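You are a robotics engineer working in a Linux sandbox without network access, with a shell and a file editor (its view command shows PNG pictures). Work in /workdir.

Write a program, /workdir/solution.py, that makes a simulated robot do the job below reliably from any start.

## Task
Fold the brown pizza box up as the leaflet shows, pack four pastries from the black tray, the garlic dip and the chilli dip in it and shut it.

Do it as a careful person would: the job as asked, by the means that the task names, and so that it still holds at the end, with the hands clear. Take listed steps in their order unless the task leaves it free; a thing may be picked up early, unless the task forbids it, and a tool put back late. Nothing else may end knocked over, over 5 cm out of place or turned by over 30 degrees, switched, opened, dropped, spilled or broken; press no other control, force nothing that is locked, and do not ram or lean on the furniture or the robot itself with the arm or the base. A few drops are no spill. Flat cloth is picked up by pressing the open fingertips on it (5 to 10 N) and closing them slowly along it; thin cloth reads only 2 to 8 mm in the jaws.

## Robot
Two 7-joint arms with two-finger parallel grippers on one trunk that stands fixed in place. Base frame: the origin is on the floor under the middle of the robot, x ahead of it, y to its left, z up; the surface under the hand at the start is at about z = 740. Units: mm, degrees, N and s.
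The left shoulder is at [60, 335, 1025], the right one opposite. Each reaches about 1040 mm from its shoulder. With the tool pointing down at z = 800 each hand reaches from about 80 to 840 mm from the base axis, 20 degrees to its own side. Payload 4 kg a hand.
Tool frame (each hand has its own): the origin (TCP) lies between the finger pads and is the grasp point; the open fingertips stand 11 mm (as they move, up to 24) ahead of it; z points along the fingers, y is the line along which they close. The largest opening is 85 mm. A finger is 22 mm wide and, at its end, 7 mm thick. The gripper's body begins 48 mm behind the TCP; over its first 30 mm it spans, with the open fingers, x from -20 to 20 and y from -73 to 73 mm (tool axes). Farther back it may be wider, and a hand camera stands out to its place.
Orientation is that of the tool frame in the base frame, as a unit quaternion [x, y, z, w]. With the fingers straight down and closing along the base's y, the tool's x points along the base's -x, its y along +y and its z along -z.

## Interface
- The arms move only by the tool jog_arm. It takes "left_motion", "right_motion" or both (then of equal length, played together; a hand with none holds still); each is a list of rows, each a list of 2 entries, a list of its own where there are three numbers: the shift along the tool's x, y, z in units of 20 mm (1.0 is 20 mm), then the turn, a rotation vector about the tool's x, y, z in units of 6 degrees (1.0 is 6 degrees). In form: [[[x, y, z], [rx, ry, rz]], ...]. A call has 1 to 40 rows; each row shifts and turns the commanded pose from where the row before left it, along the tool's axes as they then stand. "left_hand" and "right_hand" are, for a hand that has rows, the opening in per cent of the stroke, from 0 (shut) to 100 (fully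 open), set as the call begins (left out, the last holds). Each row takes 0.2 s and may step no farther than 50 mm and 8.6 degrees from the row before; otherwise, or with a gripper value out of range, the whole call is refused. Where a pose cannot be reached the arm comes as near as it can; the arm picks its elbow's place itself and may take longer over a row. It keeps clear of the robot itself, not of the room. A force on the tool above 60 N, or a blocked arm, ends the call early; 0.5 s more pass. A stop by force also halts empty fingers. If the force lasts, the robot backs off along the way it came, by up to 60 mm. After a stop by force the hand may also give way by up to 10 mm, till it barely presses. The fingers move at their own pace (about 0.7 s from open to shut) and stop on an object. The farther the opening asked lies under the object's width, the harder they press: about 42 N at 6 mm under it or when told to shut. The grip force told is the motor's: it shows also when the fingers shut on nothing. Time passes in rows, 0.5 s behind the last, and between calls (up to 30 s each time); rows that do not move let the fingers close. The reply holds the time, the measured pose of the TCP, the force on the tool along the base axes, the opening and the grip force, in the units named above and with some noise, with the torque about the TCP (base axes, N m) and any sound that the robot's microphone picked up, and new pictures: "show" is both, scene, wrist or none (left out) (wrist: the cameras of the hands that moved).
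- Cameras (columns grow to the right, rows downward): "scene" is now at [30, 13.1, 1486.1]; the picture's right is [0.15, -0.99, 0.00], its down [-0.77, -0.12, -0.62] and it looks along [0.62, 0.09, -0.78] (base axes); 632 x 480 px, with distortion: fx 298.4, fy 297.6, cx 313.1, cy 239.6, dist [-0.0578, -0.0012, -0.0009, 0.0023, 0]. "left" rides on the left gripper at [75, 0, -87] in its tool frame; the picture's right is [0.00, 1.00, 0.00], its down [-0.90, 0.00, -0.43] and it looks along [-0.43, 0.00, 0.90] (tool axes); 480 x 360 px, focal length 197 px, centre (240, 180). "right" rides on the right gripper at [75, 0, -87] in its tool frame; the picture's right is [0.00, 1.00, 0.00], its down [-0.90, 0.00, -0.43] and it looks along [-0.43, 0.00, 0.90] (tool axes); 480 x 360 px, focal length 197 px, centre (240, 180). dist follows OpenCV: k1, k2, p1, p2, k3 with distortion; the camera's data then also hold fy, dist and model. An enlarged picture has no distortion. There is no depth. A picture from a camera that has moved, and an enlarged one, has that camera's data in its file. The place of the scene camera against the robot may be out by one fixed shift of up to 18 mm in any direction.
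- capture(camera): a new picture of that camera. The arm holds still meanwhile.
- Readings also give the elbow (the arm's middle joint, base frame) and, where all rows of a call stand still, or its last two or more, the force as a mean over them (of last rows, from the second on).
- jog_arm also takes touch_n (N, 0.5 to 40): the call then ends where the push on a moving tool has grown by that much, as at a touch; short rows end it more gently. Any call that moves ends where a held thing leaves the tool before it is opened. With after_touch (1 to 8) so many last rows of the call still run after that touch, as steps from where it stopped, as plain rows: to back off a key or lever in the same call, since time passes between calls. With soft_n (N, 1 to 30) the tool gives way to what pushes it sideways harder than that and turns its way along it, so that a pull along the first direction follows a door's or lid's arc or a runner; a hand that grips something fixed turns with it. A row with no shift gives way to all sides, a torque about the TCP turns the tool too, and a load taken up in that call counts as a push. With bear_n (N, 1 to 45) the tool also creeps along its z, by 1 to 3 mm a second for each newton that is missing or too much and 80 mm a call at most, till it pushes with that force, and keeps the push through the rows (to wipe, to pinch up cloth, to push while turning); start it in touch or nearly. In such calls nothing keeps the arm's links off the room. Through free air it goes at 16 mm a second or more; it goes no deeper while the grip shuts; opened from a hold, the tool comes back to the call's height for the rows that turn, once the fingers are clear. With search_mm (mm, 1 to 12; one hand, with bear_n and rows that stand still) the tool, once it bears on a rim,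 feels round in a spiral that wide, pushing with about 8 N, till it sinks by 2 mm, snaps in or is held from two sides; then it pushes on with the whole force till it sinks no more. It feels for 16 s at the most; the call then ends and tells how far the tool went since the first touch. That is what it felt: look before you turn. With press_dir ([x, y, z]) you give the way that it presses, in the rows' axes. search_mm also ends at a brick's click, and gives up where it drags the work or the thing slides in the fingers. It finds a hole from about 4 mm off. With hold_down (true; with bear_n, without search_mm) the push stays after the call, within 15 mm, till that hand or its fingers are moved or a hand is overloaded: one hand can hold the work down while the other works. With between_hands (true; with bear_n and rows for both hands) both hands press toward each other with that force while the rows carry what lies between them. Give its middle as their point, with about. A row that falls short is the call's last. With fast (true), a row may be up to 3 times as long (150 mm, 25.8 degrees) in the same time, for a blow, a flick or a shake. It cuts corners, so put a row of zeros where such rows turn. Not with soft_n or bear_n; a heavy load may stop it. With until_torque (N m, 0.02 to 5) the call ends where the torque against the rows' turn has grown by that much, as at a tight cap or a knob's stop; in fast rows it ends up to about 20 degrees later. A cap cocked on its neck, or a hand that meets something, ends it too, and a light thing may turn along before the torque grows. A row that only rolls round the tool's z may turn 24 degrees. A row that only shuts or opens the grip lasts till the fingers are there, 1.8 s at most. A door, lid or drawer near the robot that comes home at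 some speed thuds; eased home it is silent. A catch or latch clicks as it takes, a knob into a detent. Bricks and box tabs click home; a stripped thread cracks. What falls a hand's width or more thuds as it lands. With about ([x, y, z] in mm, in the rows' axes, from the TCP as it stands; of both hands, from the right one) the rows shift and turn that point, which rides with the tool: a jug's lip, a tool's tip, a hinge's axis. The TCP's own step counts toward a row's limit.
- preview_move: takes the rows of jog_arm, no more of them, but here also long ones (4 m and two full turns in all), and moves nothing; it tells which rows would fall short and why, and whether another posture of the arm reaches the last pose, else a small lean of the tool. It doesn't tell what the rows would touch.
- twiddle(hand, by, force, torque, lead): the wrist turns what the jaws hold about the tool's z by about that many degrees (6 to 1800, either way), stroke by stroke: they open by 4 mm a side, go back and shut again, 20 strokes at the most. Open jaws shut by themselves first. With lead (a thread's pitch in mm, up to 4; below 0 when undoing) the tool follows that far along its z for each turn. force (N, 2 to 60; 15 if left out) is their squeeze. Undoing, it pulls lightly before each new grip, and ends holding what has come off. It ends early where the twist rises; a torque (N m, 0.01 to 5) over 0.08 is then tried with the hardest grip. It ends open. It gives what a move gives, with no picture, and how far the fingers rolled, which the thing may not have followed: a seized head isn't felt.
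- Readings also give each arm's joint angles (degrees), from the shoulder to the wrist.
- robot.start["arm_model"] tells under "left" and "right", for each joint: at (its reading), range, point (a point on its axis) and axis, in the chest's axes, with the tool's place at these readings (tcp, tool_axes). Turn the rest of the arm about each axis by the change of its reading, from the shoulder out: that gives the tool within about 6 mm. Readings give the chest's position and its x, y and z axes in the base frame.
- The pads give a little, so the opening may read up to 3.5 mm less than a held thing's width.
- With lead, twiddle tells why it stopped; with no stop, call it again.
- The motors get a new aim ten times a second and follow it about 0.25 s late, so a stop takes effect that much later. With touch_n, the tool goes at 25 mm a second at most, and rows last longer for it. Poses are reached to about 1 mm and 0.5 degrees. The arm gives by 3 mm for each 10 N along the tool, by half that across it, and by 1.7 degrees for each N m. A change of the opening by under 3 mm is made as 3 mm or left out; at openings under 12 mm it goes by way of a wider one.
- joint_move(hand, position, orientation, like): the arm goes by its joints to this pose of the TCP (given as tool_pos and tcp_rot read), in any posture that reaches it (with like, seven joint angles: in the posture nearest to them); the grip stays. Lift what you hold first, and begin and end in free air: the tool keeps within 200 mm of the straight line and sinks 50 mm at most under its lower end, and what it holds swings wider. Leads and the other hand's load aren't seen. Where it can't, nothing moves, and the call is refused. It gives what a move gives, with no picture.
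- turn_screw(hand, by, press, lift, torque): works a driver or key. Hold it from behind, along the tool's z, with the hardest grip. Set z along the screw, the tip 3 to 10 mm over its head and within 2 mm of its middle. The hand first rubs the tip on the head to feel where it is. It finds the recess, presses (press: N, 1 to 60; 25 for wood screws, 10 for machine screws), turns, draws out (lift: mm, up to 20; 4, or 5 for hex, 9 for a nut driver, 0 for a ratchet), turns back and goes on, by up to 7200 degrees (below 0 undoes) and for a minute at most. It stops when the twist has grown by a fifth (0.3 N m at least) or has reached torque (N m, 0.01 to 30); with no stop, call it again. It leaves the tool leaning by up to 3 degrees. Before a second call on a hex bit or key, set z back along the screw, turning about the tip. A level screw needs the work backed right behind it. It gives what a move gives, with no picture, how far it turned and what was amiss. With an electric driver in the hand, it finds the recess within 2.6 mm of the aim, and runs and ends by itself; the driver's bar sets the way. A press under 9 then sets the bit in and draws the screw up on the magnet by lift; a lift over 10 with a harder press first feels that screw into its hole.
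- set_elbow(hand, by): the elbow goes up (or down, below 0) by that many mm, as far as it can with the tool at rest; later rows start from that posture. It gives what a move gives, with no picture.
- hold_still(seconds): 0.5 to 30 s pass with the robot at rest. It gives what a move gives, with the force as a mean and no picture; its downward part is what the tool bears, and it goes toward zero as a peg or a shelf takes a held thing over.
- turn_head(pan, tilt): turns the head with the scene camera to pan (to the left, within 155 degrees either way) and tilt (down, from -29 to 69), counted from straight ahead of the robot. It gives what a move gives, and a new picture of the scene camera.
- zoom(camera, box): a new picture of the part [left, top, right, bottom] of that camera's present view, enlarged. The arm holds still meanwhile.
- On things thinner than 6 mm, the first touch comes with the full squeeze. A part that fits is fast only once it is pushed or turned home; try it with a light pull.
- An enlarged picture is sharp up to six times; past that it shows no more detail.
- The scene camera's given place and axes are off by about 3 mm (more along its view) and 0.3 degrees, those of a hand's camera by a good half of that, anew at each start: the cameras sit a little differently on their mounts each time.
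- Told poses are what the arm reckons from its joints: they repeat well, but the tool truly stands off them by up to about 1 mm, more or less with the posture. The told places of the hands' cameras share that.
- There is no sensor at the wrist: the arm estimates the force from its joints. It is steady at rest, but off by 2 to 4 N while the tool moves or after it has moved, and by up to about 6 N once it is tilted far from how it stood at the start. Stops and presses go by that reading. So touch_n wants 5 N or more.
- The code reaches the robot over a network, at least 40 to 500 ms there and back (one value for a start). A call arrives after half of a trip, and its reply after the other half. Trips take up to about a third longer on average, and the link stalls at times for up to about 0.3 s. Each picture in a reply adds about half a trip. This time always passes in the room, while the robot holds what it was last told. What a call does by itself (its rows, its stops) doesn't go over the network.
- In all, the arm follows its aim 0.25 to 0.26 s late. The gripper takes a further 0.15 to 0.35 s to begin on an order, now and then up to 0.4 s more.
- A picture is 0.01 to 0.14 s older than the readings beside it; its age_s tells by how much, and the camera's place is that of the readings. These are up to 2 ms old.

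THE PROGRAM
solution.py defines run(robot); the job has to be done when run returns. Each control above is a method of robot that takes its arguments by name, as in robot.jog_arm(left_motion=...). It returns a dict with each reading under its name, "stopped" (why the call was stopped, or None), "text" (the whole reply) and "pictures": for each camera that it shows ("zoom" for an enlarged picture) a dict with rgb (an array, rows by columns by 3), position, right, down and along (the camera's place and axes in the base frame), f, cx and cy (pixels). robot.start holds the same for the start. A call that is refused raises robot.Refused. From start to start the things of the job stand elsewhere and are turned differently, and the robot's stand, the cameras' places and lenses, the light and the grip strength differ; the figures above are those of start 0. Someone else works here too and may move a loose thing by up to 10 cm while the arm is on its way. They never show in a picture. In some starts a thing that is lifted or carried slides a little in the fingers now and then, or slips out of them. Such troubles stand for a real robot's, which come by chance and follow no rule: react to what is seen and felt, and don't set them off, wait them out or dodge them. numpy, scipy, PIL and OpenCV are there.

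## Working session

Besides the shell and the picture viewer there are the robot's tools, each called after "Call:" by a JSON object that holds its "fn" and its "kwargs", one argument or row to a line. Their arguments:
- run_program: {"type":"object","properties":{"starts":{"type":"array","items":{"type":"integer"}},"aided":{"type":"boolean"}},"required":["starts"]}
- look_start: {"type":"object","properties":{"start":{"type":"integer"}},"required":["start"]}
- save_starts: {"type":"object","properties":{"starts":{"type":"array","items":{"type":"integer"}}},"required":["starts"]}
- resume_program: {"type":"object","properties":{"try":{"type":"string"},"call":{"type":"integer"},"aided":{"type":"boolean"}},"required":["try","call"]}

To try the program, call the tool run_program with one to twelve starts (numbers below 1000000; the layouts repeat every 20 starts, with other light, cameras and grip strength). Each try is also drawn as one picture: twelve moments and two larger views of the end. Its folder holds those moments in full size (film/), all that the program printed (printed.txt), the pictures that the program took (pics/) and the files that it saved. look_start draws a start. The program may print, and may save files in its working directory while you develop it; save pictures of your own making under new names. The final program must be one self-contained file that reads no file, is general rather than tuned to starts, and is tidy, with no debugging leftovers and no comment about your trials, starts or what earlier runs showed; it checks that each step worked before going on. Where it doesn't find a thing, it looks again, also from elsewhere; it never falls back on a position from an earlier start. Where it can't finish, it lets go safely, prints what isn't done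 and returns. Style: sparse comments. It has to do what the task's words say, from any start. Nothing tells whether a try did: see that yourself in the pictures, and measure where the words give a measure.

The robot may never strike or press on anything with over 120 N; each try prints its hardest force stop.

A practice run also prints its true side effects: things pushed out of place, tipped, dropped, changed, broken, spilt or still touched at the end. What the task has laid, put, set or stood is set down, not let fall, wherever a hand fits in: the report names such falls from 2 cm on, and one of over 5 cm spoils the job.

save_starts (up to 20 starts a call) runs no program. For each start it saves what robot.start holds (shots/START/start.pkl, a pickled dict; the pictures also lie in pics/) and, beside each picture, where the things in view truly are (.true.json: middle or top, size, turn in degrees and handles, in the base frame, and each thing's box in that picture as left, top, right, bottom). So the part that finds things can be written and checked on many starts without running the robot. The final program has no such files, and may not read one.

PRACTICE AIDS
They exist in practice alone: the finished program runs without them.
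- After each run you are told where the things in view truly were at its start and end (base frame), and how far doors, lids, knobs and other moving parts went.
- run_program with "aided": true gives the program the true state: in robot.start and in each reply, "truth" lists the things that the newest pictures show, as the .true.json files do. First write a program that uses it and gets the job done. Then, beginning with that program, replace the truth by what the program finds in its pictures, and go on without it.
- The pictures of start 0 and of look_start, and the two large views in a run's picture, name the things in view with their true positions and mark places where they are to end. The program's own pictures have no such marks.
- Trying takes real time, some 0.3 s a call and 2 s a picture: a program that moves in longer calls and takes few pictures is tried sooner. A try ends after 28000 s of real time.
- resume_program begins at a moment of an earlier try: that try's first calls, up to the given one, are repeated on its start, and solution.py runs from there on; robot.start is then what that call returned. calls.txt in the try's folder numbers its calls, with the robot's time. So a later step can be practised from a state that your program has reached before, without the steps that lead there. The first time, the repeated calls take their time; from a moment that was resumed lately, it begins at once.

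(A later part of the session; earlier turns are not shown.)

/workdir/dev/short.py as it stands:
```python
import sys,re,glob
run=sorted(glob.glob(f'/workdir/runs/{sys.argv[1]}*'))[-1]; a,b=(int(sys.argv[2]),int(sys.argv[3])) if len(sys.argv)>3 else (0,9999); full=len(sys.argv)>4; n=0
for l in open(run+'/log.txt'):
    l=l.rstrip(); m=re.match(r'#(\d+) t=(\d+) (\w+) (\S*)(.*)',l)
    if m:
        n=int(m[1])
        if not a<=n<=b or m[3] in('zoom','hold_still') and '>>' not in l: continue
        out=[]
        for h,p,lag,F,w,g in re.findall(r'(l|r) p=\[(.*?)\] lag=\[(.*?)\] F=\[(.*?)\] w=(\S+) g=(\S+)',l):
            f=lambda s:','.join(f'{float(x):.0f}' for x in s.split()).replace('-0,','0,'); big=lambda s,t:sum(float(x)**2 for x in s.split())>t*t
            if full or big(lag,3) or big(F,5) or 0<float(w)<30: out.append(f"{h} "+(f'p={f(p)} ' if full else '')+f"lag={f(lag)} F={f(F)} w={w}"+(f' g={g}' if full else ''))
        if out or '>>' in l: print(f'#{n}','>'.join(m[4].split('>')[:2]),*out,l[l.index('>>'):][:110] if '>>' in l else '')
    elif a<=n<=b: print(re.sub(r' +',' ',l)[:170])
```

```bash
cd /workdir && sed -n 260,560p src/d_job.py
```

```text
            arms.go(hover(start, 6))
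            arms.go(press([start], -9 * Z), step=4)
            arms.go(press(way, -9 * Z + 3 * unit(off)), step=9)
            arms.go(hover(way[-1], 3, 20), step=8)
            self.box = start.moved(*off[:2], -start.yaw)
        raise Trouble("the blank does not slide to the table's edge")

    def far_side(self):
        """Rocks the blank on the table's edge, so that a finger fits under its far side, and folds that."""
        arms, flat = self.arms, self.angle('far side') < 12
        if flat:
            self.slide_to_edge()
        holder, folder = self.edge_hands(self.box)
        mirror, lever = SIDE[holder], min(30, self.edge - PLATE - 17)

        def side():
            return Leaf(self.box.facing(mirror), (101.5, -30), (1, 0), 51)

        def rocker(lean):
            edge = V(self.edge, self.box.centre[1] + 35 * mirror, TABLE)
            return pose(edge + rot(Y, min(lean, 0)) @ V(95.5 - lever, 0, CARD), 90 * mirror, (lean, 4 * mirror),
                        (11, 49.5 * mirror, tips(85)))
        lean = easiest(folder, [(26, -k) for k in range(14, 40, 2)],
                       lambda lean: [shift(side().finger(35, 180, lean), 30 * X)])
        held, under = rocker(4), side().finger(36, 180, lean, 22)
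        if flat:
            arms.go({holder: [shift(rocker(-16), 70 * Z), shift(rocker(-16), 14 * Z)],
                     folder: [shift(under, V(24, 0, 90))]}, widths={holder: 85, folder: 0})
            arms.move(holder, arms.pressing(holder, rocker(-16), -8 * Z), step=2.5)
            arms.move(folder, shift(under, 24 * X))
            arms.move(folder, under, step=6)
            if arms.force(folder) > 9:
                raise Trouble('the finger does not get under the far side')
            stages = ((-13, 14, 37, 0), (-10, 26, 38, 4), (-5, 34, 41, 7), (0, 36, 43, 8), (4, 36, 45, 8))
            arms.go({holder: [arms.pressing(holder, rocker(tilt), -load * Z) for tilt, load, _, _ in stages],
                     folder: [arms.pressing(folder, side().finger(angle, 180, lean, 20), push * side().inward(50))
                              for _, _, angle, push in stages]}, step=3, turn=1.5)
            self.locate(['far side'])
            self.push_over(folder, side(), 180, lean, 48, 150, (7, 6, 24), 8, 75)
        else:
            arms.move(holder, shift(held, 90 * Z), shift(held, 8 * Z), width=85)
            arms.move(holder, arms.pressing(holder, held, -36 * Z), step=5)
            self.bend(folder, 'far side', side(), 180, lean, 150, (3, 6, 24), 8, 75)
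        self.unhold(holder, held)
        self.aside()
        self.locate(['far side'])
        self.measure_panel('far side')
        self.demand('far side', 83, 76)

    def lift_near_side(self):
        """Carries the blank back onto the table by its far side, and tilts it while the near side is held flat."""
        arms, (front, back) = self.arms, self.hands

        def jaws(box, tilt=0, lean=0, height=0):
            corner = V(-101.5 + 203 * cos(tilt), 40, 203 * sin(tilt) + height)
            return box.pose(corner + 22 * V(sin(lean), 0, cos(lean)), 90, (lean, 18))
        goal = self.work_place(WALLS_ROOM)
        arms.go({front: [shift(jaws(self.box), 90 * Z)], back: [goal.pose((-60, -200, 140), 180, (0, -10))]},
                widths={front: 50, back: 85})
        self.pinch(front, lambda box: shift(jaws(box), 2 * X), 50, 1, 8)
        arms.move(front, jaws(self.box, height=2), jaws(goal, height=2), jaws(goal), step=12, turn=3)
        self.box = goal
        self.locate()
        box, slip = self.box, jaws(goal) - jaws(self.box)
        held = self.hold(back, box, (-122, -35), 180, (0, -2), 25)
        arc = [jaws(box, tilt, -.35 * tilt) + slip for tilt in np.linspace(0, 46, 9)]
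        arms.move(front, *arc[1:], step=14)
        arms.wait(6)
        self.unhold(back, held, 60)
        arms.move(back, shift(held, box.vec(-10, -40, 110)))
        arms.move(front, *arc[-2::-1], step=14)
        arms.release(front, 50)
        arms.rise(front, 80)
        self.angles['near side'] = 24

    def near_side(self):
        if self.angle('near side') < 14:
            self.lift_near_side()
        holder, folder = HANDS[::1 if self.box.centre[1] > 0 else -1]

        def side():
            return Leaf(self.box.facing(SIDE[holder]), (-101.5, -45), (-1, 0), 51)
        lean = easiest(folder, [(-12, -k) for k in (15, 10, 5)], lambda lean: [shift(side().finger(20, 0, lean), -12 * X)])
        self.aside()
        self.arms.go({holder: [side().box.pose((15, 25, 110), 0, (3, 2))], folder: [shift(side().finger(20, 0, lean), 100 * Z)]})
        self.locate(['near side'])
        held = self.hold(holder, side().box, (15, 25), 0, (3, 2))
        self.bend(folder, 'near side', side(), 0, lean, 149, (1, 5, 24), 8, 75)
        self.unhold(holder, held)
        self.aside()
        self.locate(['near side'])
        self.measure_panel('near side')
        self.demand('near side', 83, 76)

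    def fold_ear(self, hand, name, sx, sy, end):
        def finger(angle, lean=0):
            along, ahead = V(-sx * sin(angle), sy * cos(angle), 0), V(-sx * cos(angle), -sy * sin(angle), 0)
            half = 11 * abs(ahead[0]) + 8 * abs(ahead[1])
            return self.box.pose(V(104 * sx, 79 * sy, np.interp(angle, (55, 100), (18, 26))) + 35 * along - (half + CARD / 2) * ahead, 0, (lean, 3 * sy))
        start, end = min(self.angle(name), 70) - 32, end + self.overfold.get(name, 0)
        lean = easiest(hand, LEANS, lambda lean: [finger(start, lean), finger(0, lean), shift(finger(start, lean), 55 * Z)])
        self.arms.move(hand, shift(finger(start, lean), 55 * Z), finger(start, lean), width=0)
        self.arms.move(hand, *[finger(angle, lean) for angle in np.linspace(start + 12, end, 15)], step=12)
        self.arms.wait(4)
        way = [finger(angle, lean) for angle in np.linspace(end - 15, 50, 6)]
        self.arms.move(hand, *way, shift(way[-1], 20 * Z), shift(way[-1], 55 * Z), step=30)

    def ears(self):
        # The front ears stay short of square, so that the front wall guides them in.
        ends = (('front', 1, 124, 58), ('back', -1, 150, 70))
        for (end, sy, reach, wanted), (folder, holder) in zip(ends, (self.hands, self.hands[::-1])):
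            todo = [(f'{where} {end} ear', sx) for where, sx in (('far', 1), ('near', -1))
                    if self.angle(f'{where} {end} ear') < wanted]
            if todo:
                self.arms.go({folder: [self.box.pose((40, 130 * sy, 100), 0, (0, 8 * sy))],
                              holder: [self.box.pose((0, -140 * sy, 100), 90, (0, -8 * sy))]}, widths={folder: 0, holder: 85})
                self.locate()
                held = self.hold(holder, self.box, (0, -140 * sy), 90, (0, -8 * sy), 20)
                for name, sx in todo:
                    self.fold_ear(folder, name, sx, sy, reach)
                    self.angles[name] = .57 * reach
                self.unhold(holder, held)
        self.aside()
        self.locate([name for name in ALL if 'ear' in name.split()])
        for side in ('far side', 'near side'):
            self.measure_panel(side)
        for (end, _, _, wanted), where in itertools.product(ends, ('far', 'near')):
            self.demand(f'{where} {end} ear', wanted, 45)

    def front_wall(self):
        """Raises the front wall and rolls its rim and inner wall over the ears."""
        arms, (front, back) = self.arms, self.hands

        def chain():
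            return Leaf(self.box, (-40, 81.5), (0, 1), 107)

        def wall(box):
            return box.pose((-102, 10, 24), -90, (0, -12))

        def jaws(y, z, lean=0):
            return self.box.pose((0, y, z), 0, (0, lean), (0, 22.5, tips(38)))
        arms.go({front: [shift(chain().finger(16, -90, (0, 48), 22), self.box.vec(0, 25, 100))],
                 back: [shift(wall(self.box), 90 * Z)]}, widths={front: 0, back: 55})
        self.pinch(back, wall, 55, 1, 8)
        under = chain().finger(16, -90, (0, 48), 22)
        arms.move(back, shift(wall(self.box), self.box.vec(7, 0, 60)), step=12)
        arms.move(front, shift(under, self.box.vec(0, 22, 100)), shift(under, self.box.vec(0, 22, 12)))
        arms.move(front, shift(under, self.box.vec(0, 4, 7)), under, step=8)
        arms.move(back, shift(wall(self.box), self.box.vec(2, 0, 12)), step=8)
        arms.release(back, 45)
        arms.rise(back, 70)
        held = self.hold(back, self.box, (0, -30), -90, (0, -13), 26)
        self.locate(['front'])
        arms.move(front, *[arms.pressing(front, chain().finger(angle, np.interp(angle, (30, 80), (-90, 0)),
                                                               (0, np.interp(angle, (15, 88), (48, 12)))), 3 * chain().inward(angle))
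                           for angle in np.linspace(18, 88, 10)], step=12)
        arms.move(front, jaws(108, 95, 8))
        arms.grip(front, 38)
        arms.move(front, jaws(88, 95, 8), step=8)
        roll = ((70, 93, 6, -5, -2), (54, 83, 3, -4, -4), (45, 68, 0, -1, -6), (43, 54, 0, 0, -8), (43, 38, 0, 3, -7),
                (43, 14, 0, 5, -4), (43, 8, 0, 5, -2))
        arms.move(front, *[arms.pressing(front, jaws(y, z, lean), self.box.vec(0, fy, fz)) for y, z, lean, fy, fz in roll], step=5)
        self.unhold(back, held)
        arms.clicks = 0
        for _ in range(5):
            arms.grip(front, 0, 6)
            width = arms.width(front)
            if width < 14:
                break
            arms.grip(front, width + 4)
        arms.grip(front, 45)
        arms.rise(front, 80, step=25)
        if not 5 < width < 14:
            raise Trouble('the inner wall does not close')
        self.angles.update({'front': 90, 'rim': 88, 'inner': 92, 'far side': 90, 'near side': 90,
                            'far front ear': 90, 'near front ear': 90})

    def lock_front(self):
        """Presses the rim until the inner wall's tabs click into the floor."""
        arms, (front, back) = self.arms, self.hands
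        arms.go({front: [self.box.pose((-50, 90, 100), 0)], back: [self.box.pose((0, -240, 130), 0, (0, -4))]}, widths={front: 0})
        self.locate(['rim'])
        for x in (-50, 50):
            tool = self.box.pose((x, 78, 53), 0)
            arms.move(front, shift(tool, 25 * Z), shift(tool, 5 * Z))
            arms.move(front, arms.pressing(front, tool, -22 * Z), step=3)
            arms.move(front, shift(tool, 25 * Z), step=10)
        arms.rise(front, 30)
        if not arms.clicks and not self.last_try:
            raise Trouble('the tabs have not clicked')

    def take_front(self):
        """Pinches the front wall of the standing or tipped box. Gives the grip's pose for any tip about the back crease."""
        arms, hand = self.arms, self.hands[0]

        def jaws(box, lean, tip=0):
            turn = box.axes @ rot(X, tip) @ box.axes.T
            point = box.point(0, -81.5) + turn @ box.vec(0, 159.5, 16)
            R = turn @ orient(box.yaw, *box.vec(lean, 0)[:2])
            return posed(point - tips(0) * R[:, 2], R, box.yaw)
        lean = easiest(hand, LEANS, lambda lean: [jaws(self.box, lean), drawn_back(jaws(self.box, lean, 42), 70)])
        self.pinch(hand, lambda box: jaws(box, lean, self.angle('floor')), 40, 5, 14, ['back'] * (not self.angle('floor')))
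        goal = self.work_place(LID_ROOM)
        if not self.angle('floor') and norm(goal.centre - self.box.centre) + 3 * abs(self.box.yaw) > 18:
            arms.move(hand, shift(jaws(self.box, lean), Z), shift(jaws(goal, lean), Z), jaws(goal, lean), step=12, turn=3)
            self.box = goal
            self.locate(['back'])
            return functools.partial(jaws, goal, lean)
        return functools.partial(jaws, self.box, lean)

    def tip(self, jaws, angle):
        """Turns the pinched box about its back crease, and lets go."""
        arms, hand = self.arms, self.hands[0]
        arms.move(hand, *map(jaws, np.linspace(self.angle('floor'), angle, 8)[1:]), step=9)
        self.angles['floor'] = angle
        arms.release(hand, 40)
        arms.move(hand, drawn_back(arms.aim[hand], 80), step=25)
        self.aside()
        self.measure_lid()

    def back_wall(self):
        """Raises the back wall by the lid's end, then presses it home against the ears."""
        arms, (front, back), lean = self.arms, self.hands, (0, -46)
        arms.go({front: [self.box.pose((0, 78, 100), 0)], back: [self.box.pose((0, -380, 130), 90, lean)]},
                widths={front: 40, back: 0})
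        level, box = self.take_front()(), self.box
        chain, wall = Leaf(box, (0, -81.5), (0, -1), 247), Leaf(box, (0, -81.5), (0, -1), 51)
        under = chain.finger(7, 90, lean, 22)
        arms.move(front, level + np.r_[box.vec(0, 2.3, .5), 0, box.vec(0, 8)[:2]], step=5, turn=2)
        arms.move(back, shift(under, box.vec(0, -25, 100)), shift(under, box.vec(0, -25, 3)))
        arms.move(back, under, step=8)
        arms.move(front, arms.pressing(front, level, -5 * Z), step=5, turn=2)
        sweep = [chain.finger(angle, np.interp(angle, (30, 80), (90, 0)), lean, 26) for angle in np.linspace(9, 84, 13)]
        slide = [chain.finger(angle, 0, lean, depth) for angle, depth in ((85, 110), (86, 205))]
        arms.move(back, *sweep, *slide, step=16)
        arms.go({front: [arms.pressing(front, level, box.vec(0, -14, -5))],
                 back: [arms.pressing(back, wall.finger(90, 0, lean, 10), box.vec(0, 16))]}, step=3)
        arms.wait(5)
        arms.go({front: [level], back: [slide[-1]]}, step=4)
        arms.move(back, *slide[::-1], *sweep[:4:-1], shift(sweep[5], box.vec(0, -50, 50)), step=25)
        arms.release(front, 40)
        arms.rise(front, 70)
        self.angles['back'] = 40
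        self.aside()
        self.measure_lid()
        self.demand('back', 30, 20)

    def start_crease(self, name, azimuth, reach):
        """Pinches a flat panel of the raised lid from the lid's end, and turns it about its crease."""
        arms, hand, sx = self.arms, self.hands[1], PANELS[name][1][0]
        spot = V(121 * sx, -243 if sx else -301, CARD / 2)

        def jaws(skew, angle=0):
            R, t = folded({**self.angles, name: angle})[name]
            x, z = (self.box.axes @ R @ rot(Z, skew) @ axis for axis in (X * cos(azimuth), Y))
            return posed(self.box.place(R @ spot + t) - tips(0) * z, np.c_[x, np.cross(z, x), z],
                         self.box.yaw + self.box.front * azimuth)
        skew = easiest(hand, LEANS[:13], lambda skew: [jaws(skew), drawn_back(jaws(skew), 120), jaws(skew, reach)])
        arms.move(hand, drawn_back(jaws(skew), 120), drawn_back(jaws(skew), 50), width=36)
        arms.move(hand, jaws(skew), step=14)
        arms.grip(hand, 0, 4)
        if not 1 < arms.width(hand) < 8:
            arms.grip(hand, 36)
            raise Trouble(f'the {name} is not between the fingers')
        arms.move(hand, *[jaws(skew, angle) for angle in np.linspace(0, reach, 9)[1:]], turn=6)
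        self.angles[name] = .55 * reach
        arms.wait(3)
        arms.move(hand, *[jaws(skew, angle) for angle in np.linspace(reach, .55 * reach, 5)[1:]])
        arms.grip(hand, 24)
        arms.move(hand, drawn_back(arms.aim[hand], 120), step=25)

    def stand_up(self):
        if self.retry:
            self.aside()
            self.measure_lid()
        if self.angle('floor'):
            self.tip(self.take_front(), 0)
        if self.angle('floor'):
            raise Trouble('the box still lies on its lid')

    def lay_on_lid(self):
        """Starts the creases of the wings and the flap, and tips the box so that the table backs the lid."""
        self.stand_up()
        jaws = self.take_front()
        self.measure(family('back'), {'back': self.angle('back') + span(6, .75)})
        for name, azimuth, reach in (('far wing', 0, 80), ('near wing', 180, 80), ('flap', 180, 56)):
            if self.angle(name) < 15:
                self.start_crease(name, azimuth, reach)
        self.arms.move(self.hands[1], np.r_[self.box.point(0, -430, 230), self.arms.aim[self.hands[1]][3], 0, 0])
        self.tip(jaws, self.angle('back') - 2)
        if not self.angle('floor'):
            raise Trouble('the box does not lie on its lid')

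    def lid_panel(self, name):
        """Folds a wing or the flap while the other hand presses the lid on the table."""
        arms, (sx, sy, _) = self.arms, PANELS[name][1]
        holder, folder = self.hands[::-1 if sx < 0 else 1]
        if sx:
            spot, y = ((0, -175), -245) if sx > 0 else ((10, -270), -202)
            crease, azimuth, leans = (97 * sx, y), 90 + 90 * sx, [(k * sx, -20 * sx) for k in (12, 9, 6, 3)]
            fold, limits = (158, (3, 8, 9), 8, 60), (88, 78)
```

```bash
cd /workdir && sed -n 560,810p src/d_job.py; cat dev/wrap.py; cat mk.sh; cat /tmp/v.py
```

```text
            fold, limits = (158, (3, 8, 9), 8, 60), (88, 78)
        else:
            # The flap stays short of square: pressing on the front wall, it keeps the lid shut.
            spot, crease, azimuth, leans = (0, -190), (0, -286), 90, [(0, -42)]
            fold, limits = (102, (7, 9, 10), 1, 40), (46, 35)

        def leaf():
            return Leaf(self.box, crease, (sx, sy), 42)
        if self.retry:
            self.aside()
            self.measure_lid()
        if self.angle(name) < 15 or not self.angle('floor'):
            self.lay_on_lid()
        lean = easiest(folder, leans, lambda lean: [shift(leaf().finger(25, azimuth, lean), 12 * sx * X)])
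        slant = (0, -10 if sx < 0 else 15)
        arms.go({holder: [self.box.pose((*spot, 175), 90, slant)], folder: [shift(leaf().finger(25, azimuth, lean), 165 * Z)]},
                widths={holder: 85, folder: 0})
        self.locate(['front', name])
        held = self.hold(holder, self.box, spot, 90, slant, 28)
        self.bend(folder, name, leaf(), azimuth, lean, *fold)
        self.unhold(holder, held)
        self.aside()
        self.locate(['front', name])
        self.measure_panel(name)
        self.demand(name, *limits)

    def outside(self, kind, view, xs, ys):
        """The things of this kind in the picture that are not packed yet."""
        return [thing for thing in find(kind, view, xs, ys) if thing[0] > self.edge
                and all(norm(thing[:2] - self.box.point(*slot[1:3])[:2]) > 20 for slot in self.packed)]

    def seek(self, kind):
        """Looks for the next thing on its usual side, then on the other, then with the arms out of the way."""
        usual = 1 if kind == 'pastry' else -1
        for look, side in enumerate((usual, -usual, usual, -usual)):
            if look == 2:
                self.park()
            middle = V(self.edge + 250, 340 * side, TABLE)
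            things = self.outside(kind, self.scene(middle, 370), middle[0] + span(270, 1.5), middle[1] + span(370, 1.5))
            if things:
                distances = norm(V(*things)[:, :2] - self.box.centre[:2])
                return things[(distances + 1000 * (distances < 150)).argmin()]
        raise Trouble(f'no {kind} was found')

    def wrist_view(self, hand):
        return View(self.arms.read['pictures'][hand])

    @staticmethod
    def jaws(hand, kind, thing, azimuth, height=8):
        """The pose that grips a thing, leaning if the arm needs that."""
        towards = unit(V(60, 335 * SIDE[hand]) - thing[:2])

        def leaning(lean):
            return pose((*thing[:2], TABLE + height + 30 * sin(abs(lean))), azimuth, lean * towards, (0, 0, tips(WIDTHS[kind])))
        return leaning(easiest(hand, LEANS, lambda lean: [leaning(lean), shift(leaning(lean), 50 * Z)]))

    def grip_lightly(self, hand, tool, opening, width):
        self.arms.move(hand, shift(tool, 45 * Z), width=opening)
        self.arms.move(hand, shift(tool, 30 * Z), tool, step=10)
        for under in (3, 6, 9):
            self.arms.grip(hand, width - under, 2)
            if self.arms.squeeze(hand) > 1:
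                self.arms.taken_at[hand] = tool[2]
                return
        raise Trouble('nothing is between the fingers')

    def set_down(self, hand, tool, opening):
        self.arms.move(hand, shift(tool, 30 * Z), shift(tool, 8 * Z), step=14)
        self.arms.taken_at.pop(hand)
        self.arms.move(hand, shift(tool, 3 * Z), tool)
        self.arms.grip(hand, opening)
        self.arms.move(hand, shift(tool, 25 * Z), step=20)

    def take(self, hand, kind, thing, azimuth):
        """Grips a thing clear of its neighbours, and gives where it lay and the pose of the grip."""
        arms, width = self.arms, WIDTHS[kind]

        def natural(turn):
            return turn - 180 * SIDE[hand] * (turn * SIDE[hand] > 125)
        for _ in range(5):
            turn = natural(azimuth + (wrap(thing[2] - azimuth, 180) if kind == 'pastry' else 0))
            self.travel(hand, shift(self.jaws(hand, kind, thing, turn), rot(Z, turn) @ V(-18, 0, 50)),
                        width=width + 18, show='wrist')
            view, xs, ys = self.wrist_view(hand), thing[0] + span(130, 1.), thing[1] + span(130, 1.)
            seen = self.outside(kind, view, xs, ys)
            if not seen:
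                raise Trouble(f'the {kind} is not where it was seen')
            before, thing = thing, min(seen, key=lambda other: norm(other[:2] - thing[:2]))
            if norm(thing[:2] - before[:2]) > 12:
                continue
            others = [(name, other) for name in WIDTHS for other in find(name, view, xs, ys)
                      if norm(other[:2] - thing[:2]) > 20]
            turns = [wrap(thing[2] - azimuth, 180)] if kind == 'pastry' else sorted(range(-75, 91, 15), key=abs)
            grips = [(natural(azimuth + turn), width + more) for turn in turns for more in (18, 12, 7)]
            turn, opening = max(grips, key=lambda grip: min(4, gap(fingers(thing, *grip), others)))
            if gap(fingers(thing, turn, opening), others) < 1 and kind == 'pastry':
                thing = self.make_room(hand, thing, turn, others)
                continue
            tool = self.jaws(hand, kind, thing, turn, self.over_rim(fingers(thing, turn, opening)))
            self.grip_lightly(hand, tool, opening, width)
            return thing, tool
        raise Trouble(f'the {kind} cannot be gripped')

    def over_rim(self, points):
        """The height of fingertips at these places that keeps them off a tray's rim."""
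        return 13 if (abs(self.room.clearance(points[:, None]) + 5) < 11).any() else 8

    def make_room(self, hand, pastry, azimuth, others):
        """Takes a pastry by its ends and lays it on the tray further from its neighbour."""
        def worth(offset):
            moved = pastry + np.r_[offset, 0]
            body = np.vstack([fingers(moved, azimuth, 16), fingers(moved, azimuth + 90, 46)])
            return (min(6, gap(np.vstack([body, fingers(moved, azimuth, 48), fingers(moved, azimuth + 90, 74)]), others))
                    - max(0, 12 + self.room.clearance(body[:, None]).max()) - .03 * norm(offset))
        offset = max(V(*itertools.product(span(90, 3), repeat=2)), key=worth)
        across = min((azimuth - 90, azimuth + 90), key=lambda turn: abs(turn + 35 * SIDE[hand]))
        tool = self.jaws(hand, 'pastry', pastry, across, self.over_rim(fingers(pastry, across, 80)))
        tool[2] -= tips(WIDTHS['pastry']) - tips(66)
        self.grip_lightly(hand, tool, 80, 66)
        self.arms.rise(hand, 30, step=12)
        self.set_down(hand, shift(tool, np.r_[offset, 0]), 76)
        return pastry + np.r_[offset, 0]

    def travel(self, hand, tool, **options):
        """Goes to a pose over the box's walls, and over its raised lid where that is in the way."""
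        lid, marks = corners(self.angles, family('lid')), np.linspace(self.arms.aim[hand], tool, 13)
        places = self.box.local(marks[:, :3])
        by_lid = (abs(places[:, 0]) < 210) & (places[:, 1] < -60) & (places[:, 1] > lid[:, 1].min() - 110)
        by_walls = (abs(places[:, :2]) < (190, 170)).all(1)
        floor = TABLE + np.where(by_lid, lid[:, 2].max() + 42, np.where(by_walls, 92, 0))
        floor = np.max([floor, np.r_[floor[1:], 0], np.r_[0, floor[:-1]]], 0)
        marks[:, 2] = np.maximum(marks[:, 2], floor)
        self.arms.move(hand, *marks, tool, **options)

    def filled(self, slot, view):
        spot = self.box.point(*slot[1:3])
        return any(norm(seen[:2] - spot[:2]) < 16
                   for seen in find(slot[0], view, spot[0] + span(70, 1.), spot[1] + span(70, 1.)))

    def pack(self, slot):
        kind, x, y, azimuth = slot
        arms = self.arms
        if self.retry:
            self.aside()
            self.locate(['back'])
            if self.filled(slot, self.view):
                return self.packed.append(slot)
        thing = self.seek(kind)
        hand = HANDS[int(thing[1] < self.box.centre[1] - 80 * self.box.front)]
        other = HANDS[hand == 'left']
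        if abs(arms.aim[other][1] - self.box.centre[1]) < 250:
            self.travel(other, np.r_[self.box.centre + V(0, 400 * SIDE[other], 150), arms.aim[other][3], 0, 0])
        thing, tool = self.take(hand, kind, thing, self.box.yaw + self.box.front * azimuth)

        def over_slot(box):
            target = box.yaw + box.front * azimuth
            turn = target - tool[3] + (wrap(tool[3] - thing[2], 180) if kind == 'pastry' else 0)
            offset = rot(Z, turn) @ (tool[:3] - V(*thing[:2], TABLE + 1))
            return np.r_[box.point(x, y) + offset, tool[3] + turn, rot(Z, turn)[:2, :2] @ tool[4:]]
        arms.rise(hand, 36, step=12)
        self.travel(hand, shift(over_slot(self.box), 66 * Z), step=35)
        self.hover(hand, lambda box: shift(over_slot(box), 66 * Z), unsure=['back'])
        place = over_slot(self.box)
        if arms.squeeze(hand) < .5:
            raise Trouble(f'the {kind} has slipped out')
        arms.move(hand, shift(place, 60 * Z))
        self.set_down(hand, place, WIDTHS[kind] + 7)
        arms.move(hand, shift(place, 70 * Z), show='wrist')
        if not self.filled(slot, self.wrist_view(hand)):
            raise Trouble(f'the {kind} is not in its place in the box')
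        self.packed.append(slot)

    def shut(self):
        """One hand closes the lid and backs the box; the other stops the box in front, then tucks the flap in."""
        arms, (front, back) = self.arms, self.hands

        def jaws(y, z, lean):
            return self.box.pose((0, y, z), 0, (0, -lean), (0, -42.5, tips(85)))

        def pushing(angle):
            radius, off = np.interp(angle, (0, 30, 63), (75, 70, 60)), np.interp(angle, (0, 42), (6, 1.3))
            return jaws(-81.5 + radius * sin(angle) - off * cos(angle), 52.3 + radius * cos(angle) + off * sin(angle), 48)

        def embracing(angle):
            lean = 90 - angle + np.degrees(np.arcsin((1.3 + 34.3 * sin(angle) - 2 * cos(angle)) / 85))
            return jaws(-83.5 + 85 * cos(lean), 18 + 85 * sin(lean), lean)

        def nail(y, z, lean=18):
            return self.box.pose((0, y, z), 90, (0, lean), (-11, 0, tips(0)))
        self.travel(back, np.r_[self.box.point(0, -400, 160), self.box.yaw, 0, 0], width=85)
        self.travel(front, nail(109, 115, 30), width=0)
        self.locate(['back'])
        self.measure(family('back'), {'back': np.arange(15, 72, 1.5), 'lid': np.arange(0, 70 if self.retry else 9, 3.)})
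        R, t = folded(self.angles)['lid']
        _, end_y, end_z = R @ V(0, -285.5, 0) + t
        low = min(end_z - 28, 127)
        arms.move(back, jaws(end_y - 90, low + 20, 48))
        arms.move(front, nail(109, 115, 30), nail(99, 35, 30))
        arms.move(front, nail(84, 35, 30), step=6)
        arms.move(back, jaws(end_y - 40, low, 48))
        arms.move(back, jaws(end_y + 10, low, 48), jaws(max(end_y + 10, -181), 127, 48), step=12)
        arms.move(back, *[pushing(angle) for angle in np.linspace(0, 56, 8)], embracing(63), embracing(67), step=12)
        arms.move(front, nail(112, 45, 30), nail(118, 105, 25), step=12)
        arms.move(front, nail(95, 105), nail(75, 92), nail(58, 84), step=6)
        arms.go({front: [nail(59, 73), nail(61, 62)], back: [embracing(74), embracing(82)]}, step=4, turn=2)
        arms.move(back, embracing(86), step=4, turn=2)
        arms.move(front, nail(85, 66), step=5)
        arms.move(front, nail(120, 130))
        arms.move(back, embracing(90), arms.pressing(back, embracing(90), -10 * Z), step=3, turn=2)
        arms.move(back, shift(embracing(90), self.box.vec(0, -6, 6)), shift(embracing(90), self.box.vec(0, -20, 30)), step=5)
        arms.rise(back, 80)
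        self.angles.update({'back': 90, 'lid': 90, 'flap': 88, 'far back ear': 90, 'near back ear': 90})
        self.aside()
        self.locate(['lid'])
        self.measure(family('lid'), {'lid': np.arange(10, 100.)})
        self.demand('lid', 86, 86)

    def steps(self):
        return [('find the blank', self.survey), ('fold the far side', self.far_side), ('fold the near side', self.near_side),
                ('fold the ears', self.ears), ('fold the front wall', self.front_wall), ('lock the tabs', self.lock_front),
                ('raise the back wall', self.back_wall), ('crease the lid', self.lay_on_lid),
                *[(f'fold the {name}', functools.partial(self.lid_panel, name)) for name in ('near wing', 'far wing', 'flap')],
                ('stand the box up', self.stand_up),
                *[(f'pack a {slot[0]}', functools.partial(self.pack, slot)) for slot in SLOTS], ('shut the lid', self.shut)]

    def attempt(self, step, tries=3):
        """Does a step, again if need be; gives what went wrong in the end, or None."""
        for number in range(tries):
            self.retry, self.last_try = number > 0, number == tries - 1
            try:
                return step()
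            except (Trouble, self.arms.robot.Refused) as trouble:
                problem = str(trouble)
                self.arms.let_go()
        return problem


def run(robot):
    job = Job(robot)
    steps = job.steps()
    for done, (name, step) in enumerate(steps):
        problem = job.attempt(step)
        if problem:
            print(f"Could not {name}: {problem}. Not done: {'; '.join(name for name, _ in steps[done:])}.")
            return
    print('The box is folded, packed and shut.')


import pickle, traceback, os
np.set_printoptions(precision=1, suppress=True, linewidth=200)
NM = dict(Rs='near side', Ls='far side', Rfe='near front ear', Lfe='far front ear', Rbe='near back ear', Lbe='far back ear', fw='front', wt='rim', iw='inner', bw='back', lid='lid', flap='flap', Rw='near wing', Lw='far wing')
TN = dict(Rs='right side', Ls='left side', Rfe='right front ear', Lfe='left front ear', Rbe='right back ear', Lbe='left back ear', fw='front wall', wt='wall top', iw='inner wall', bw='back wall', lid='lid', flap='lid flap', Rw='right lid wing', Lw='left lid wing')
N = [0]; LOGF = open('log.txt', 'w')
def log(*a): print(*a, file=LOGF, flush=True)
def where(): return '>'.join(f'{f.name}:{f.lineno}' for f in traceback.extract_stack() if f.name in Job.__dict__ and f.name not in ('attempt', 'steps'))
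_call = Arms.call
def call(self, control, **kw):
    r = _call(self, control, **kw); N[0] += 1
    extra = ' | '.join(l for l in r['text'].split('\n') if l.strip() and not l.startswith(('t:', 'left_', 'right_', 'chest', 'head', 'left joints allow', 'right joints allow')))[:240]
    hs = [h for h in HANDS if h + '_motion' in kw]
    log(f"#{N[0]} t={self.read['t']:.0f} {control} {where()}", *[f"{h[0]} p={self.aim[h]} lag={(self.measured(h) - self.aim[h])[:3]} F={V(*self.read[h + '_force'])} w={self.width(h)} g={self.squeeze(h)}" for h in hs], '>> ' + extra if extra and control != 'zoom' else '')
    return r
Arms.call = call
def truth(job):
    T = {t['name'].replace('brown pizza box', '').strip(): t for t in job.arms.read.get('truth') or []}
    if '' not in T: return ''
    b = T['']; flip = (lambda k: {'R': 'L', 'L': 'R'}.get(k[0], k[0]) + k[1:]) if job.box.front < 0 else (lambda k: k)
    return f"err={(job.box.centre - b['centre'])[:2]},{wrap(job.box.yaw - b['yaw'], 180):.1f} tilt={b['tilt']} " + ' '.join(f"{k}={T[TN[flip(k)]]['now']:.0f}" for k in NM if TN[flip(k)] in T and abs(T[TN[flip(k)]]['now']) > 2)
_locate = Job.locate
def locate(self, unsure=()):
    m = _locate(self, unsure)
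    log(f"   LOC {self.box.centre[:2]},{self.box.yaw:.1f} moved={m:.0f} score={match(self.view, self.box, self.angles, ALL):.2f}", truth(self)); return m
Job.locate = locate
def attempt(self, step, tries=3):
    def logged():
        try: step()
        except (Trouble, self.arms.robot.Refused) as e:
            tb = [f'{f.name}:{f.lineno}' for f in traceback.extract_tb(e.__traceback__)][1:]
            print(f'TROUBLE #{N[0]}', str(e)[:150], tb[:3]); log('TROUBLE', e, tb); raise
        finally:
            if self.box: log('   EST', ' '.join(f'{k}={self.angles[v]:.0f}' for k, v in NM.items() if v in self.angles), 'clicks', self.arms.clicks, 'edge', self.edge)
    return _attempt(self, logged, TRIES)
_attempt = Job.attempt; Job.attempt = attempt
KEEP = ('head', 'fix', 'box', 'edge', 'room', 'angles', 'overfold', 'packed')
def freeze(v): return (type(v).__name__, v.__dict__) if isinstance(v, (View, Frame, Room)) else (None, v)
def thaw(k, v):
    if not k: return v
    o = object.__new__(globals()[k]); o.__dict__.update(v); return o
def run(robot):
    first = 0
    if RESUME:
        robot.start['arm_model'] = pickle.load(open(RESUME, 'rb'))['model']
        if 'left_tool_pos' not in robot.start: robot.start.update(robot.hold_still(seconds=.5))
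    job = Job(robot)
    if RESUME:
        S = pickle.load(open(RESUME, 'rb')); first = S['step']; N[0] = S['n']; job.arms.aim = S['aim']; job.arms.clicks = S['clicks']
        for k in KEEP: setattr(job, k, thaw(*S[k]))
    for i, (name, step) in enumerate(job.steps()):
        if i < first: continue
        if i >= UNTIL: return
        pickle.dump(dict({k: freeze(getattr(job, k)) for k in KEEP}, step=i, n=N[0], aim=job.arms.aim, clicks=job.arms.clicks, model=robot.start['arm_model']), open(f'state{i}.pkl', 'wb'))
        log(f'=== {i} {name} from call {N[0]}')
        problem = job.attempt(step)
        if problem: print('FAILED', name, problem); return
    print('DONE', job.arms.read['t'])
#!/bin/bash
# mk.sh final | mk.sh dev TRIES UNTIL [state.pkl]
cd /workdir; cat src/a_geom.py src/b_vision.py src/c_robot.py src/d_job.py > solution.py
if [ "$1" != final ]; then cat dev/wrap.py >> solution.py; echo "TRIES, UNTIL, RESUME = ${2:-3}, ${3:-99}, '$4'" >> solution.py; fi
python3 -m py_compile solution.py
exec(''.join(open(f'/workdir/src/{n}.py').read() for n in('a_geom','b_vision')))
import json,pickle,glob,re,sys
np.set_printoptions(precision=2,suppress=True,linewidth=200)
ALL=list(PANELS)
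NM=dict(Rs='near side',Ls='far side',Rfe='near front ear',Lfe='far front ear',Rbe='near back ear',Lbe='far back ear',fw='front',wt='rim',iw='inner',bw='back',lid='lid',flap='flap',Rw='near wing',Lw='far wing')
def load(f):
    c=json.load(open(f[:-4]+'.json')); c['rgb']=cv2.imread(f)[...,::-1].copy(); return c
def state(run,i):
    d=sorted(glob.glob(f'/workdir/runs/{run}*'))[-1]; S=pickle.load(open(f'{d}/state{i}.pkl','rb')); b=S['box'][1]
    return S, Frame(*b['centre'][:2],b['yaw'],b['front'])
def zoom(run,call):
    d=sorted(glob.glob(f'/workdir/runs/{run}*'))[-1]
    calls=[int(m[1]) for l in open(d+'/log.txt') for m in [re.match(r'#(\d+) t=\d+ zoom',l)] if m]
    return sorted(glob.glob(d+'/pics/*_zoom.png'))[calls.index(call)]
def draw(view,box,angles,names=None,im=None,col=(0,255,255),k=2):
    if im is None: im=cv2.resize(view.rgb,None,fx=k,fy=k,interpolation=cv2.INTER_CUBIC)
    p,_=lines(angles,box.local(view.eye),names or ALL)
    for u in view.project(box.place(p)): cv2.circle(im,tuple(((u+.5)*k).astype(int).tolist()),1,col,-1)
    return im
```

```bash
cd /workdir && ls runs/037_start23 runs/037_start23/film; ls runs/037_start23/pics | tail -40; python3 dev/short.py 037_start23 232 316
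```

```text
runs/037_start23:
calls.txt
film
film.png
log.txt
pics
printed.txt
solution.py
state0.pkl
state1.pkl
state10.pkl
state11.pkl
state12.pkl
state13.pkl
state14.pkl
state15.pkl
state2.pkl
state3.pkl
state4.pkl
state5.pkl
state6.pkl
state7.pkl
state8.pkl
state9.pkl

runs/037_start23/film:
00_0s.png
01_24s.png
02_58s.png
03_89s.png
04_124s.png
05_160s.png
06_225s.png
07_279s.png
08_349s.png
09_437s.png
10_600s.png
11_673s.png
312_left.json
312_left.png
313_zoom.json
313_zoom.png
314_left.json
314_left.png
322_zoom.json
322_zoom.png
328_left.json
328_left.png
329_zoom.json
329_zoom.png
330_zoom.json
330_zoom.png
333_zoom.json
333_zoom.png
334_left.json
334_left.png
342_zoom.json
342_zoom.png
348_left.json
348_left.png
349_zoom.json
349_zoom.png
350_zoom.json
350_zoom.png
353_zoom.json
353_zoom.png
354_zoom.json
354_zoom.png
356_zoom.json
356_zoom.png
357_zoom.json
357_zoom.png
358_zoom.json
358_zoom.png
362_zoom.json
362_zoom.png
363_zoom.json
363_zoom.png
#233 stand_up:1125>take_front:1050 l lag=0,1,1 F=-1,-2,-1 w=9.1 
#234 stand_up:1125>tip:1062 l lag=0,0,-0 F=0,-1,-1 w=9.1 
 LOC [489. 99.3],1.0 moved=3 score=0.87 err=[0. 1.3],-0.0 tilt=0 Rfe=90 Lfe=90 fw=90 wt=87 iw=92 flap=57
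 EST Rs=90 Ls=90 Rfe=90 Lfe=90 Rbe=86 Lbe=86 fw=90 wt=88 iw=92 bw=37 flap=55 Rw=93 Lw=97 clicks 2 edge 300.0
=== 12 pack a pastry from call 240
#247 pack:1309>travel:1281 l lag=35,129,-3 F=0,-1,-1 w=32.4 >> stopped in row 9 (left hand): the held thing left the tool; the commanded pose is now the measured one
TROUBLE stopped in row 9 (left hand): the held thing left the tool; the commanded pose is now the measured one ['pack:1309', 'travel:1281', 'move:561', 'go:554']
 EST Rs=90 Ls=90 Rfe=90 Lfe=90 Rbe=86 Lbe=86 fw=90 wt=88 iw=92 bw=37 flap=55 Rw=93 Lw=97 clicks 2 edge 300.0
#248  l lag=0,0,46 F=-1,-1,1 w=32.4 >> stopped in row 1 (left hand): the force on the tool changed by as much as was asked; the commanded pose now
 LOC [489. 98.8],1.0 moved=1 score=0.87 err=[0. 0.8],0.1 tilt=0 Rfe=90 Lfe=90 fw=90 wt=87 iw=92 flap=57
 LOC [489. 99.],0.9 moved=1 score=0.71 err=[0. 1.],-0.1 tilt=0 Rs=90 Rfe=90 Rbe=86 fw=90 wt=87 iw=92 bw=37 Rw=96
 EST Rs=90 Ls=90 Rfe=90 Lfe=90 Rbe=86 Lbe=86 fw=90 wt=88 iw=92 bw=37 flap=55 Rw=93 Lw=97 clicks 2 edge 300.0
=== 13 pack a pastry from call 268
 LOC [489. 98.8],1.2 moved=1 score=0.76 err=[0. 0.8],0.2 tilt=0 Ls=90 Rfe=90 Lfe=90 Lbe=87 fw=89 wt=87 iw=92 bw=37
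 EST Rs=90 Ls=90 Rfe=90 Lfe=90 Rbe=86 Lbe=86 fw=90 wt=88 iw=92 bw=37 flap=55 Rw=93 Lw=97 clicks 2 edge 300.0
=== 14 pack a pastry from call 283
 LOC [489.2 99. ],1.1 moved=1 score=0.69 err=[0.2 1. ],0.1 tilt=0 Rs=90 Ls=90 Rfe=90 Lfe=90 Lbe=87 fw=89 wt=87 iw=92
 EST Rs=90 Ls=90 Rfe=90 Lfe=90 Rbe=86 Lbe=86 fw=90 wt=88 iw=92 bw=37 flap=55 Rw=93 Lw=97 clicks 2 edge 300.0
=== 15 pack a pastry from call 302
TROUBLE no pastry was found ['pack:1296', 'seek:1191']
 EST Rs=90 Ls=90 Rfe=90 Lfe=90 Rbe=86 Lbe=86 fw=90 wt=88 iw=92 bw=37 flap=55 Rw=93 Lw=97 clicks 2 edge 300.0
 LOC [489. 98.8],1.1 moved=0 score=0.82 err=[0. 0.8],0.1 tilt=0 Rfe=90 Lfe=90 fw=89 wt=87 iw=92 flap=57
TROUBLE no pastry was found ['pack:1296', 'seek:1191']
 EST Rs=90 Ls=90 Rfe=90 Lfe=90 Rbe=86 Lbe=86 fw=90 wt=88 iw=92 bw=37 flap=55 Rw=93 Lw=97 clicks 2 edge 300.0
```

```bash
cd /workdir && python3 dev/short.py 037_start23 240 254 full; cat runs/037_start23/printed.txt; cat mont.py; ls runs/037_start23/pics | grep png | tr '\n' ' '
```

```text
 EST Rs=90 Ls=90 Rfe=90 Lfe=90 Rbe=86 Lbe=86 fw=90 wt=88 iw=92 bw=37 flap=55 Rw=93 Lw=97 clicks 2 edge 300.0
=== 12 pack a pastry from call 240
#242 pack:1301>take:1230 l p=530,412,821,84,0,0 lag=0,0,1 F=0,0,-0 w=54.0 g=0.1 
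#243 pack:1301>take:1248 l p=535,430,816,83,0,0 lag=1,0,1 F=0,0,-1 w=54.0 g=0.1 
#244 pack:1301>take:1248 l p=535,430,771,83,0,-0 lag=0,0,1 F=-2,0,-1 w=54.0 g=0.0 
#245 pack:1301>take:1248 l p=535,430,771,83,0,-0 lag=0,1,2 F=-1,0,-1 w=33.1 g=2.4 
#246 pack:1308 l p=535,430,807,83,0,0 lag=1,0,2 F=-1,-1,-2 w=33.1 g=2.7 
#247 pack:1309>travel:1281 l p=436,66,836,1,0,0 lag=35,129,-3 F=0,-1,-1 w=32.4 g=0.2 >> stopped in row 9 (left hand): the held thing left the tool; the commanded pose is now the measured one
TROUBLE stopped in row 9 (left hand): the held thing left the tool; the commanded pose is now the measured one ['pack:1309', 'travel:1281', 'move:561', 'go:554']
 EST Rs=90 Ls=90 Rfe=90 Lfe=90 Rbe=86 Lbe=86 fw=90 wt=88 iw=92 bw=37 flap=55 Rw=93 Lw=97 clicks 2 edge 300.0
#248  l p=471,195,771,30,0,-0 lag=0,0,46 F=-1,-1,1 w=32.4 g=0.0 >> stopped in row 1 (left hand): the force on the tool changed by as much as was asked; the commanded pose now
#249  l p=471,195,818,30,0,-0 lag=0,0,0 F=-1,-2,-1 w=40.3 g=0.0 
#250  l p=471,195,862,30,0,-0 lag=0,0,-1 F=-1,0,-2 w=40.3 g=0.1 
#251  l p=471,195,900,30,0,-0 lag=-1,0,-0 F=0,-1,-2 w=40.3 g=0.1 
#252 pack:1292>aside:679 l p=485,309,961,30,0,10 lag=0,0,-1 F=1,-1,-2 w=40.3 g=0.1 r p=496,-301,961,91,0,-10 lag=0,0,0 F=-1,0,-1 w=0.0 g=31.7 
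 LOC [489. 98.8],1.0 moved=1 score=0.87 err=[0. 0.8],0.1 tilt=0 Rfe=90 Lfe=90 fw=90 wt=87 iw=92 flap=57
TROUBLE #247 stopped in row 9 (left hand): the held thing left the tool; the commanded pose is now the measured one ['pack:1309', 'travel:1281', 'move:561']
TROUBLE #308 no pastry was found ['pack:1296', 'seek:1191']
TROUBLE #316 no pastry was found ['pack:1296', 'seek:1191']
FAILED pack a pastry no pastry was found
import sys,glob
from PIL import Image, ImageDraw
# mont.py run cols scale names...
run=sorted(glob.glob(f'/workdir/runs/{sys.argv[1]}*'))[-1]; cols=int(sys.argv[2]); w=int(sys.argv[3])
fs=[]
for n in sys.argv[4:]:
    if n.startswith('last'):
        fs+=[f for f in sorted(glob.glob(f'{run}/pics/*.png'))][-int(n[4:]):]
    else: fs+=sorted(glob.glob(f'{run}/{n}*.png' if '/' in n else f'{run}/pics/{n}*.png'))
h=w*3//4; rows=(len(fs)+cols-1)//cols
W=Image.new('RGB',(w*cols,h*rows))
for j,f in enumerate(fs):
    im=Image.open(f).convert('RGB').resize((w,h),Image.LANCZOS); ImageDraw.Draw(im).text((3,3),f.split('/')[-1],fill=(0,255,255))
    W.paste(im,(w*(j%cols),h*(j//cols)))
W.save('/tmp/a.png'); print(len(fs))
000_left.png 000_right.png 000_scene.png 005_scene.png 006_zoom.png 007_zoom.png 009_zoom.png 012_zoom.png 013_zoom.png 016_zoom.png 017_zoom.png 019_zoom.png 027_zoom.png 029_zoom.png 037_zoom.png 046_zoom.png 055_zoom.png 059_zoom.png 064_zoom.png 082_zoom.png 096_zoom.png 098_zoom.png 115_zoom.png 132_zoom.png 136_zoom.png 149_zoom.png 162_zoom.png 173_zoom.png 190_zoom.png 191_zoom.png 192_zoom.png 194_zoom.png 229_zoom.png 230_zoom.png 231_zoom.png 234_zoom.png 245_zoom.png 247_zoom.png 258_zoom.png 260_zoom.png 271_zoom.png 273_zoom.png 281_zoom.png 282_zoom.png 283_zoom.png 284_zoom.png 285_left.png 297_zoom.png 298_zoom.png 299_left.png 306_zoom.png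 312_left.png 313_zoom.png 314_left.png 322_zoom.png 328_left.png 329_zoom.png 330_zoom.png 333_zoom.png 334_left.png 342_zoom.png 348_left.png 349_zoom.png 350_zoom.png 353_zoom.png 354_zoom.png 356_zoom.png 357_zoom.png 358_zoom.png 362_zoom.png 363_zoom.png 
```

View /workdir/runs/037_start23/film.png

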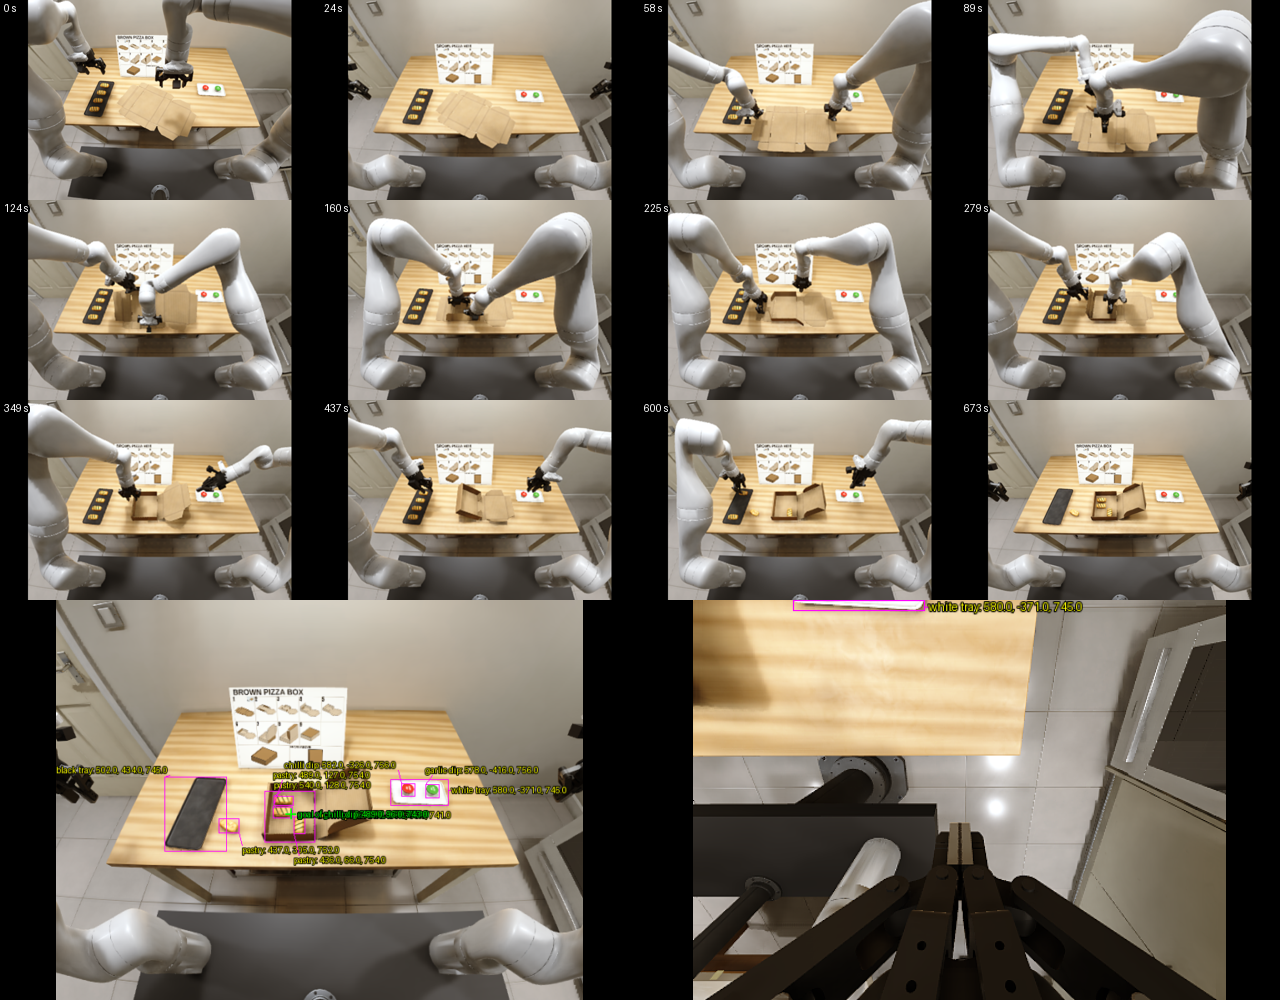

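```bash
cd /workdir && python3 mont.py 037_start23 2 640 284_zoom 285_left 298_zoom 353_zoom
```

```text
4
```

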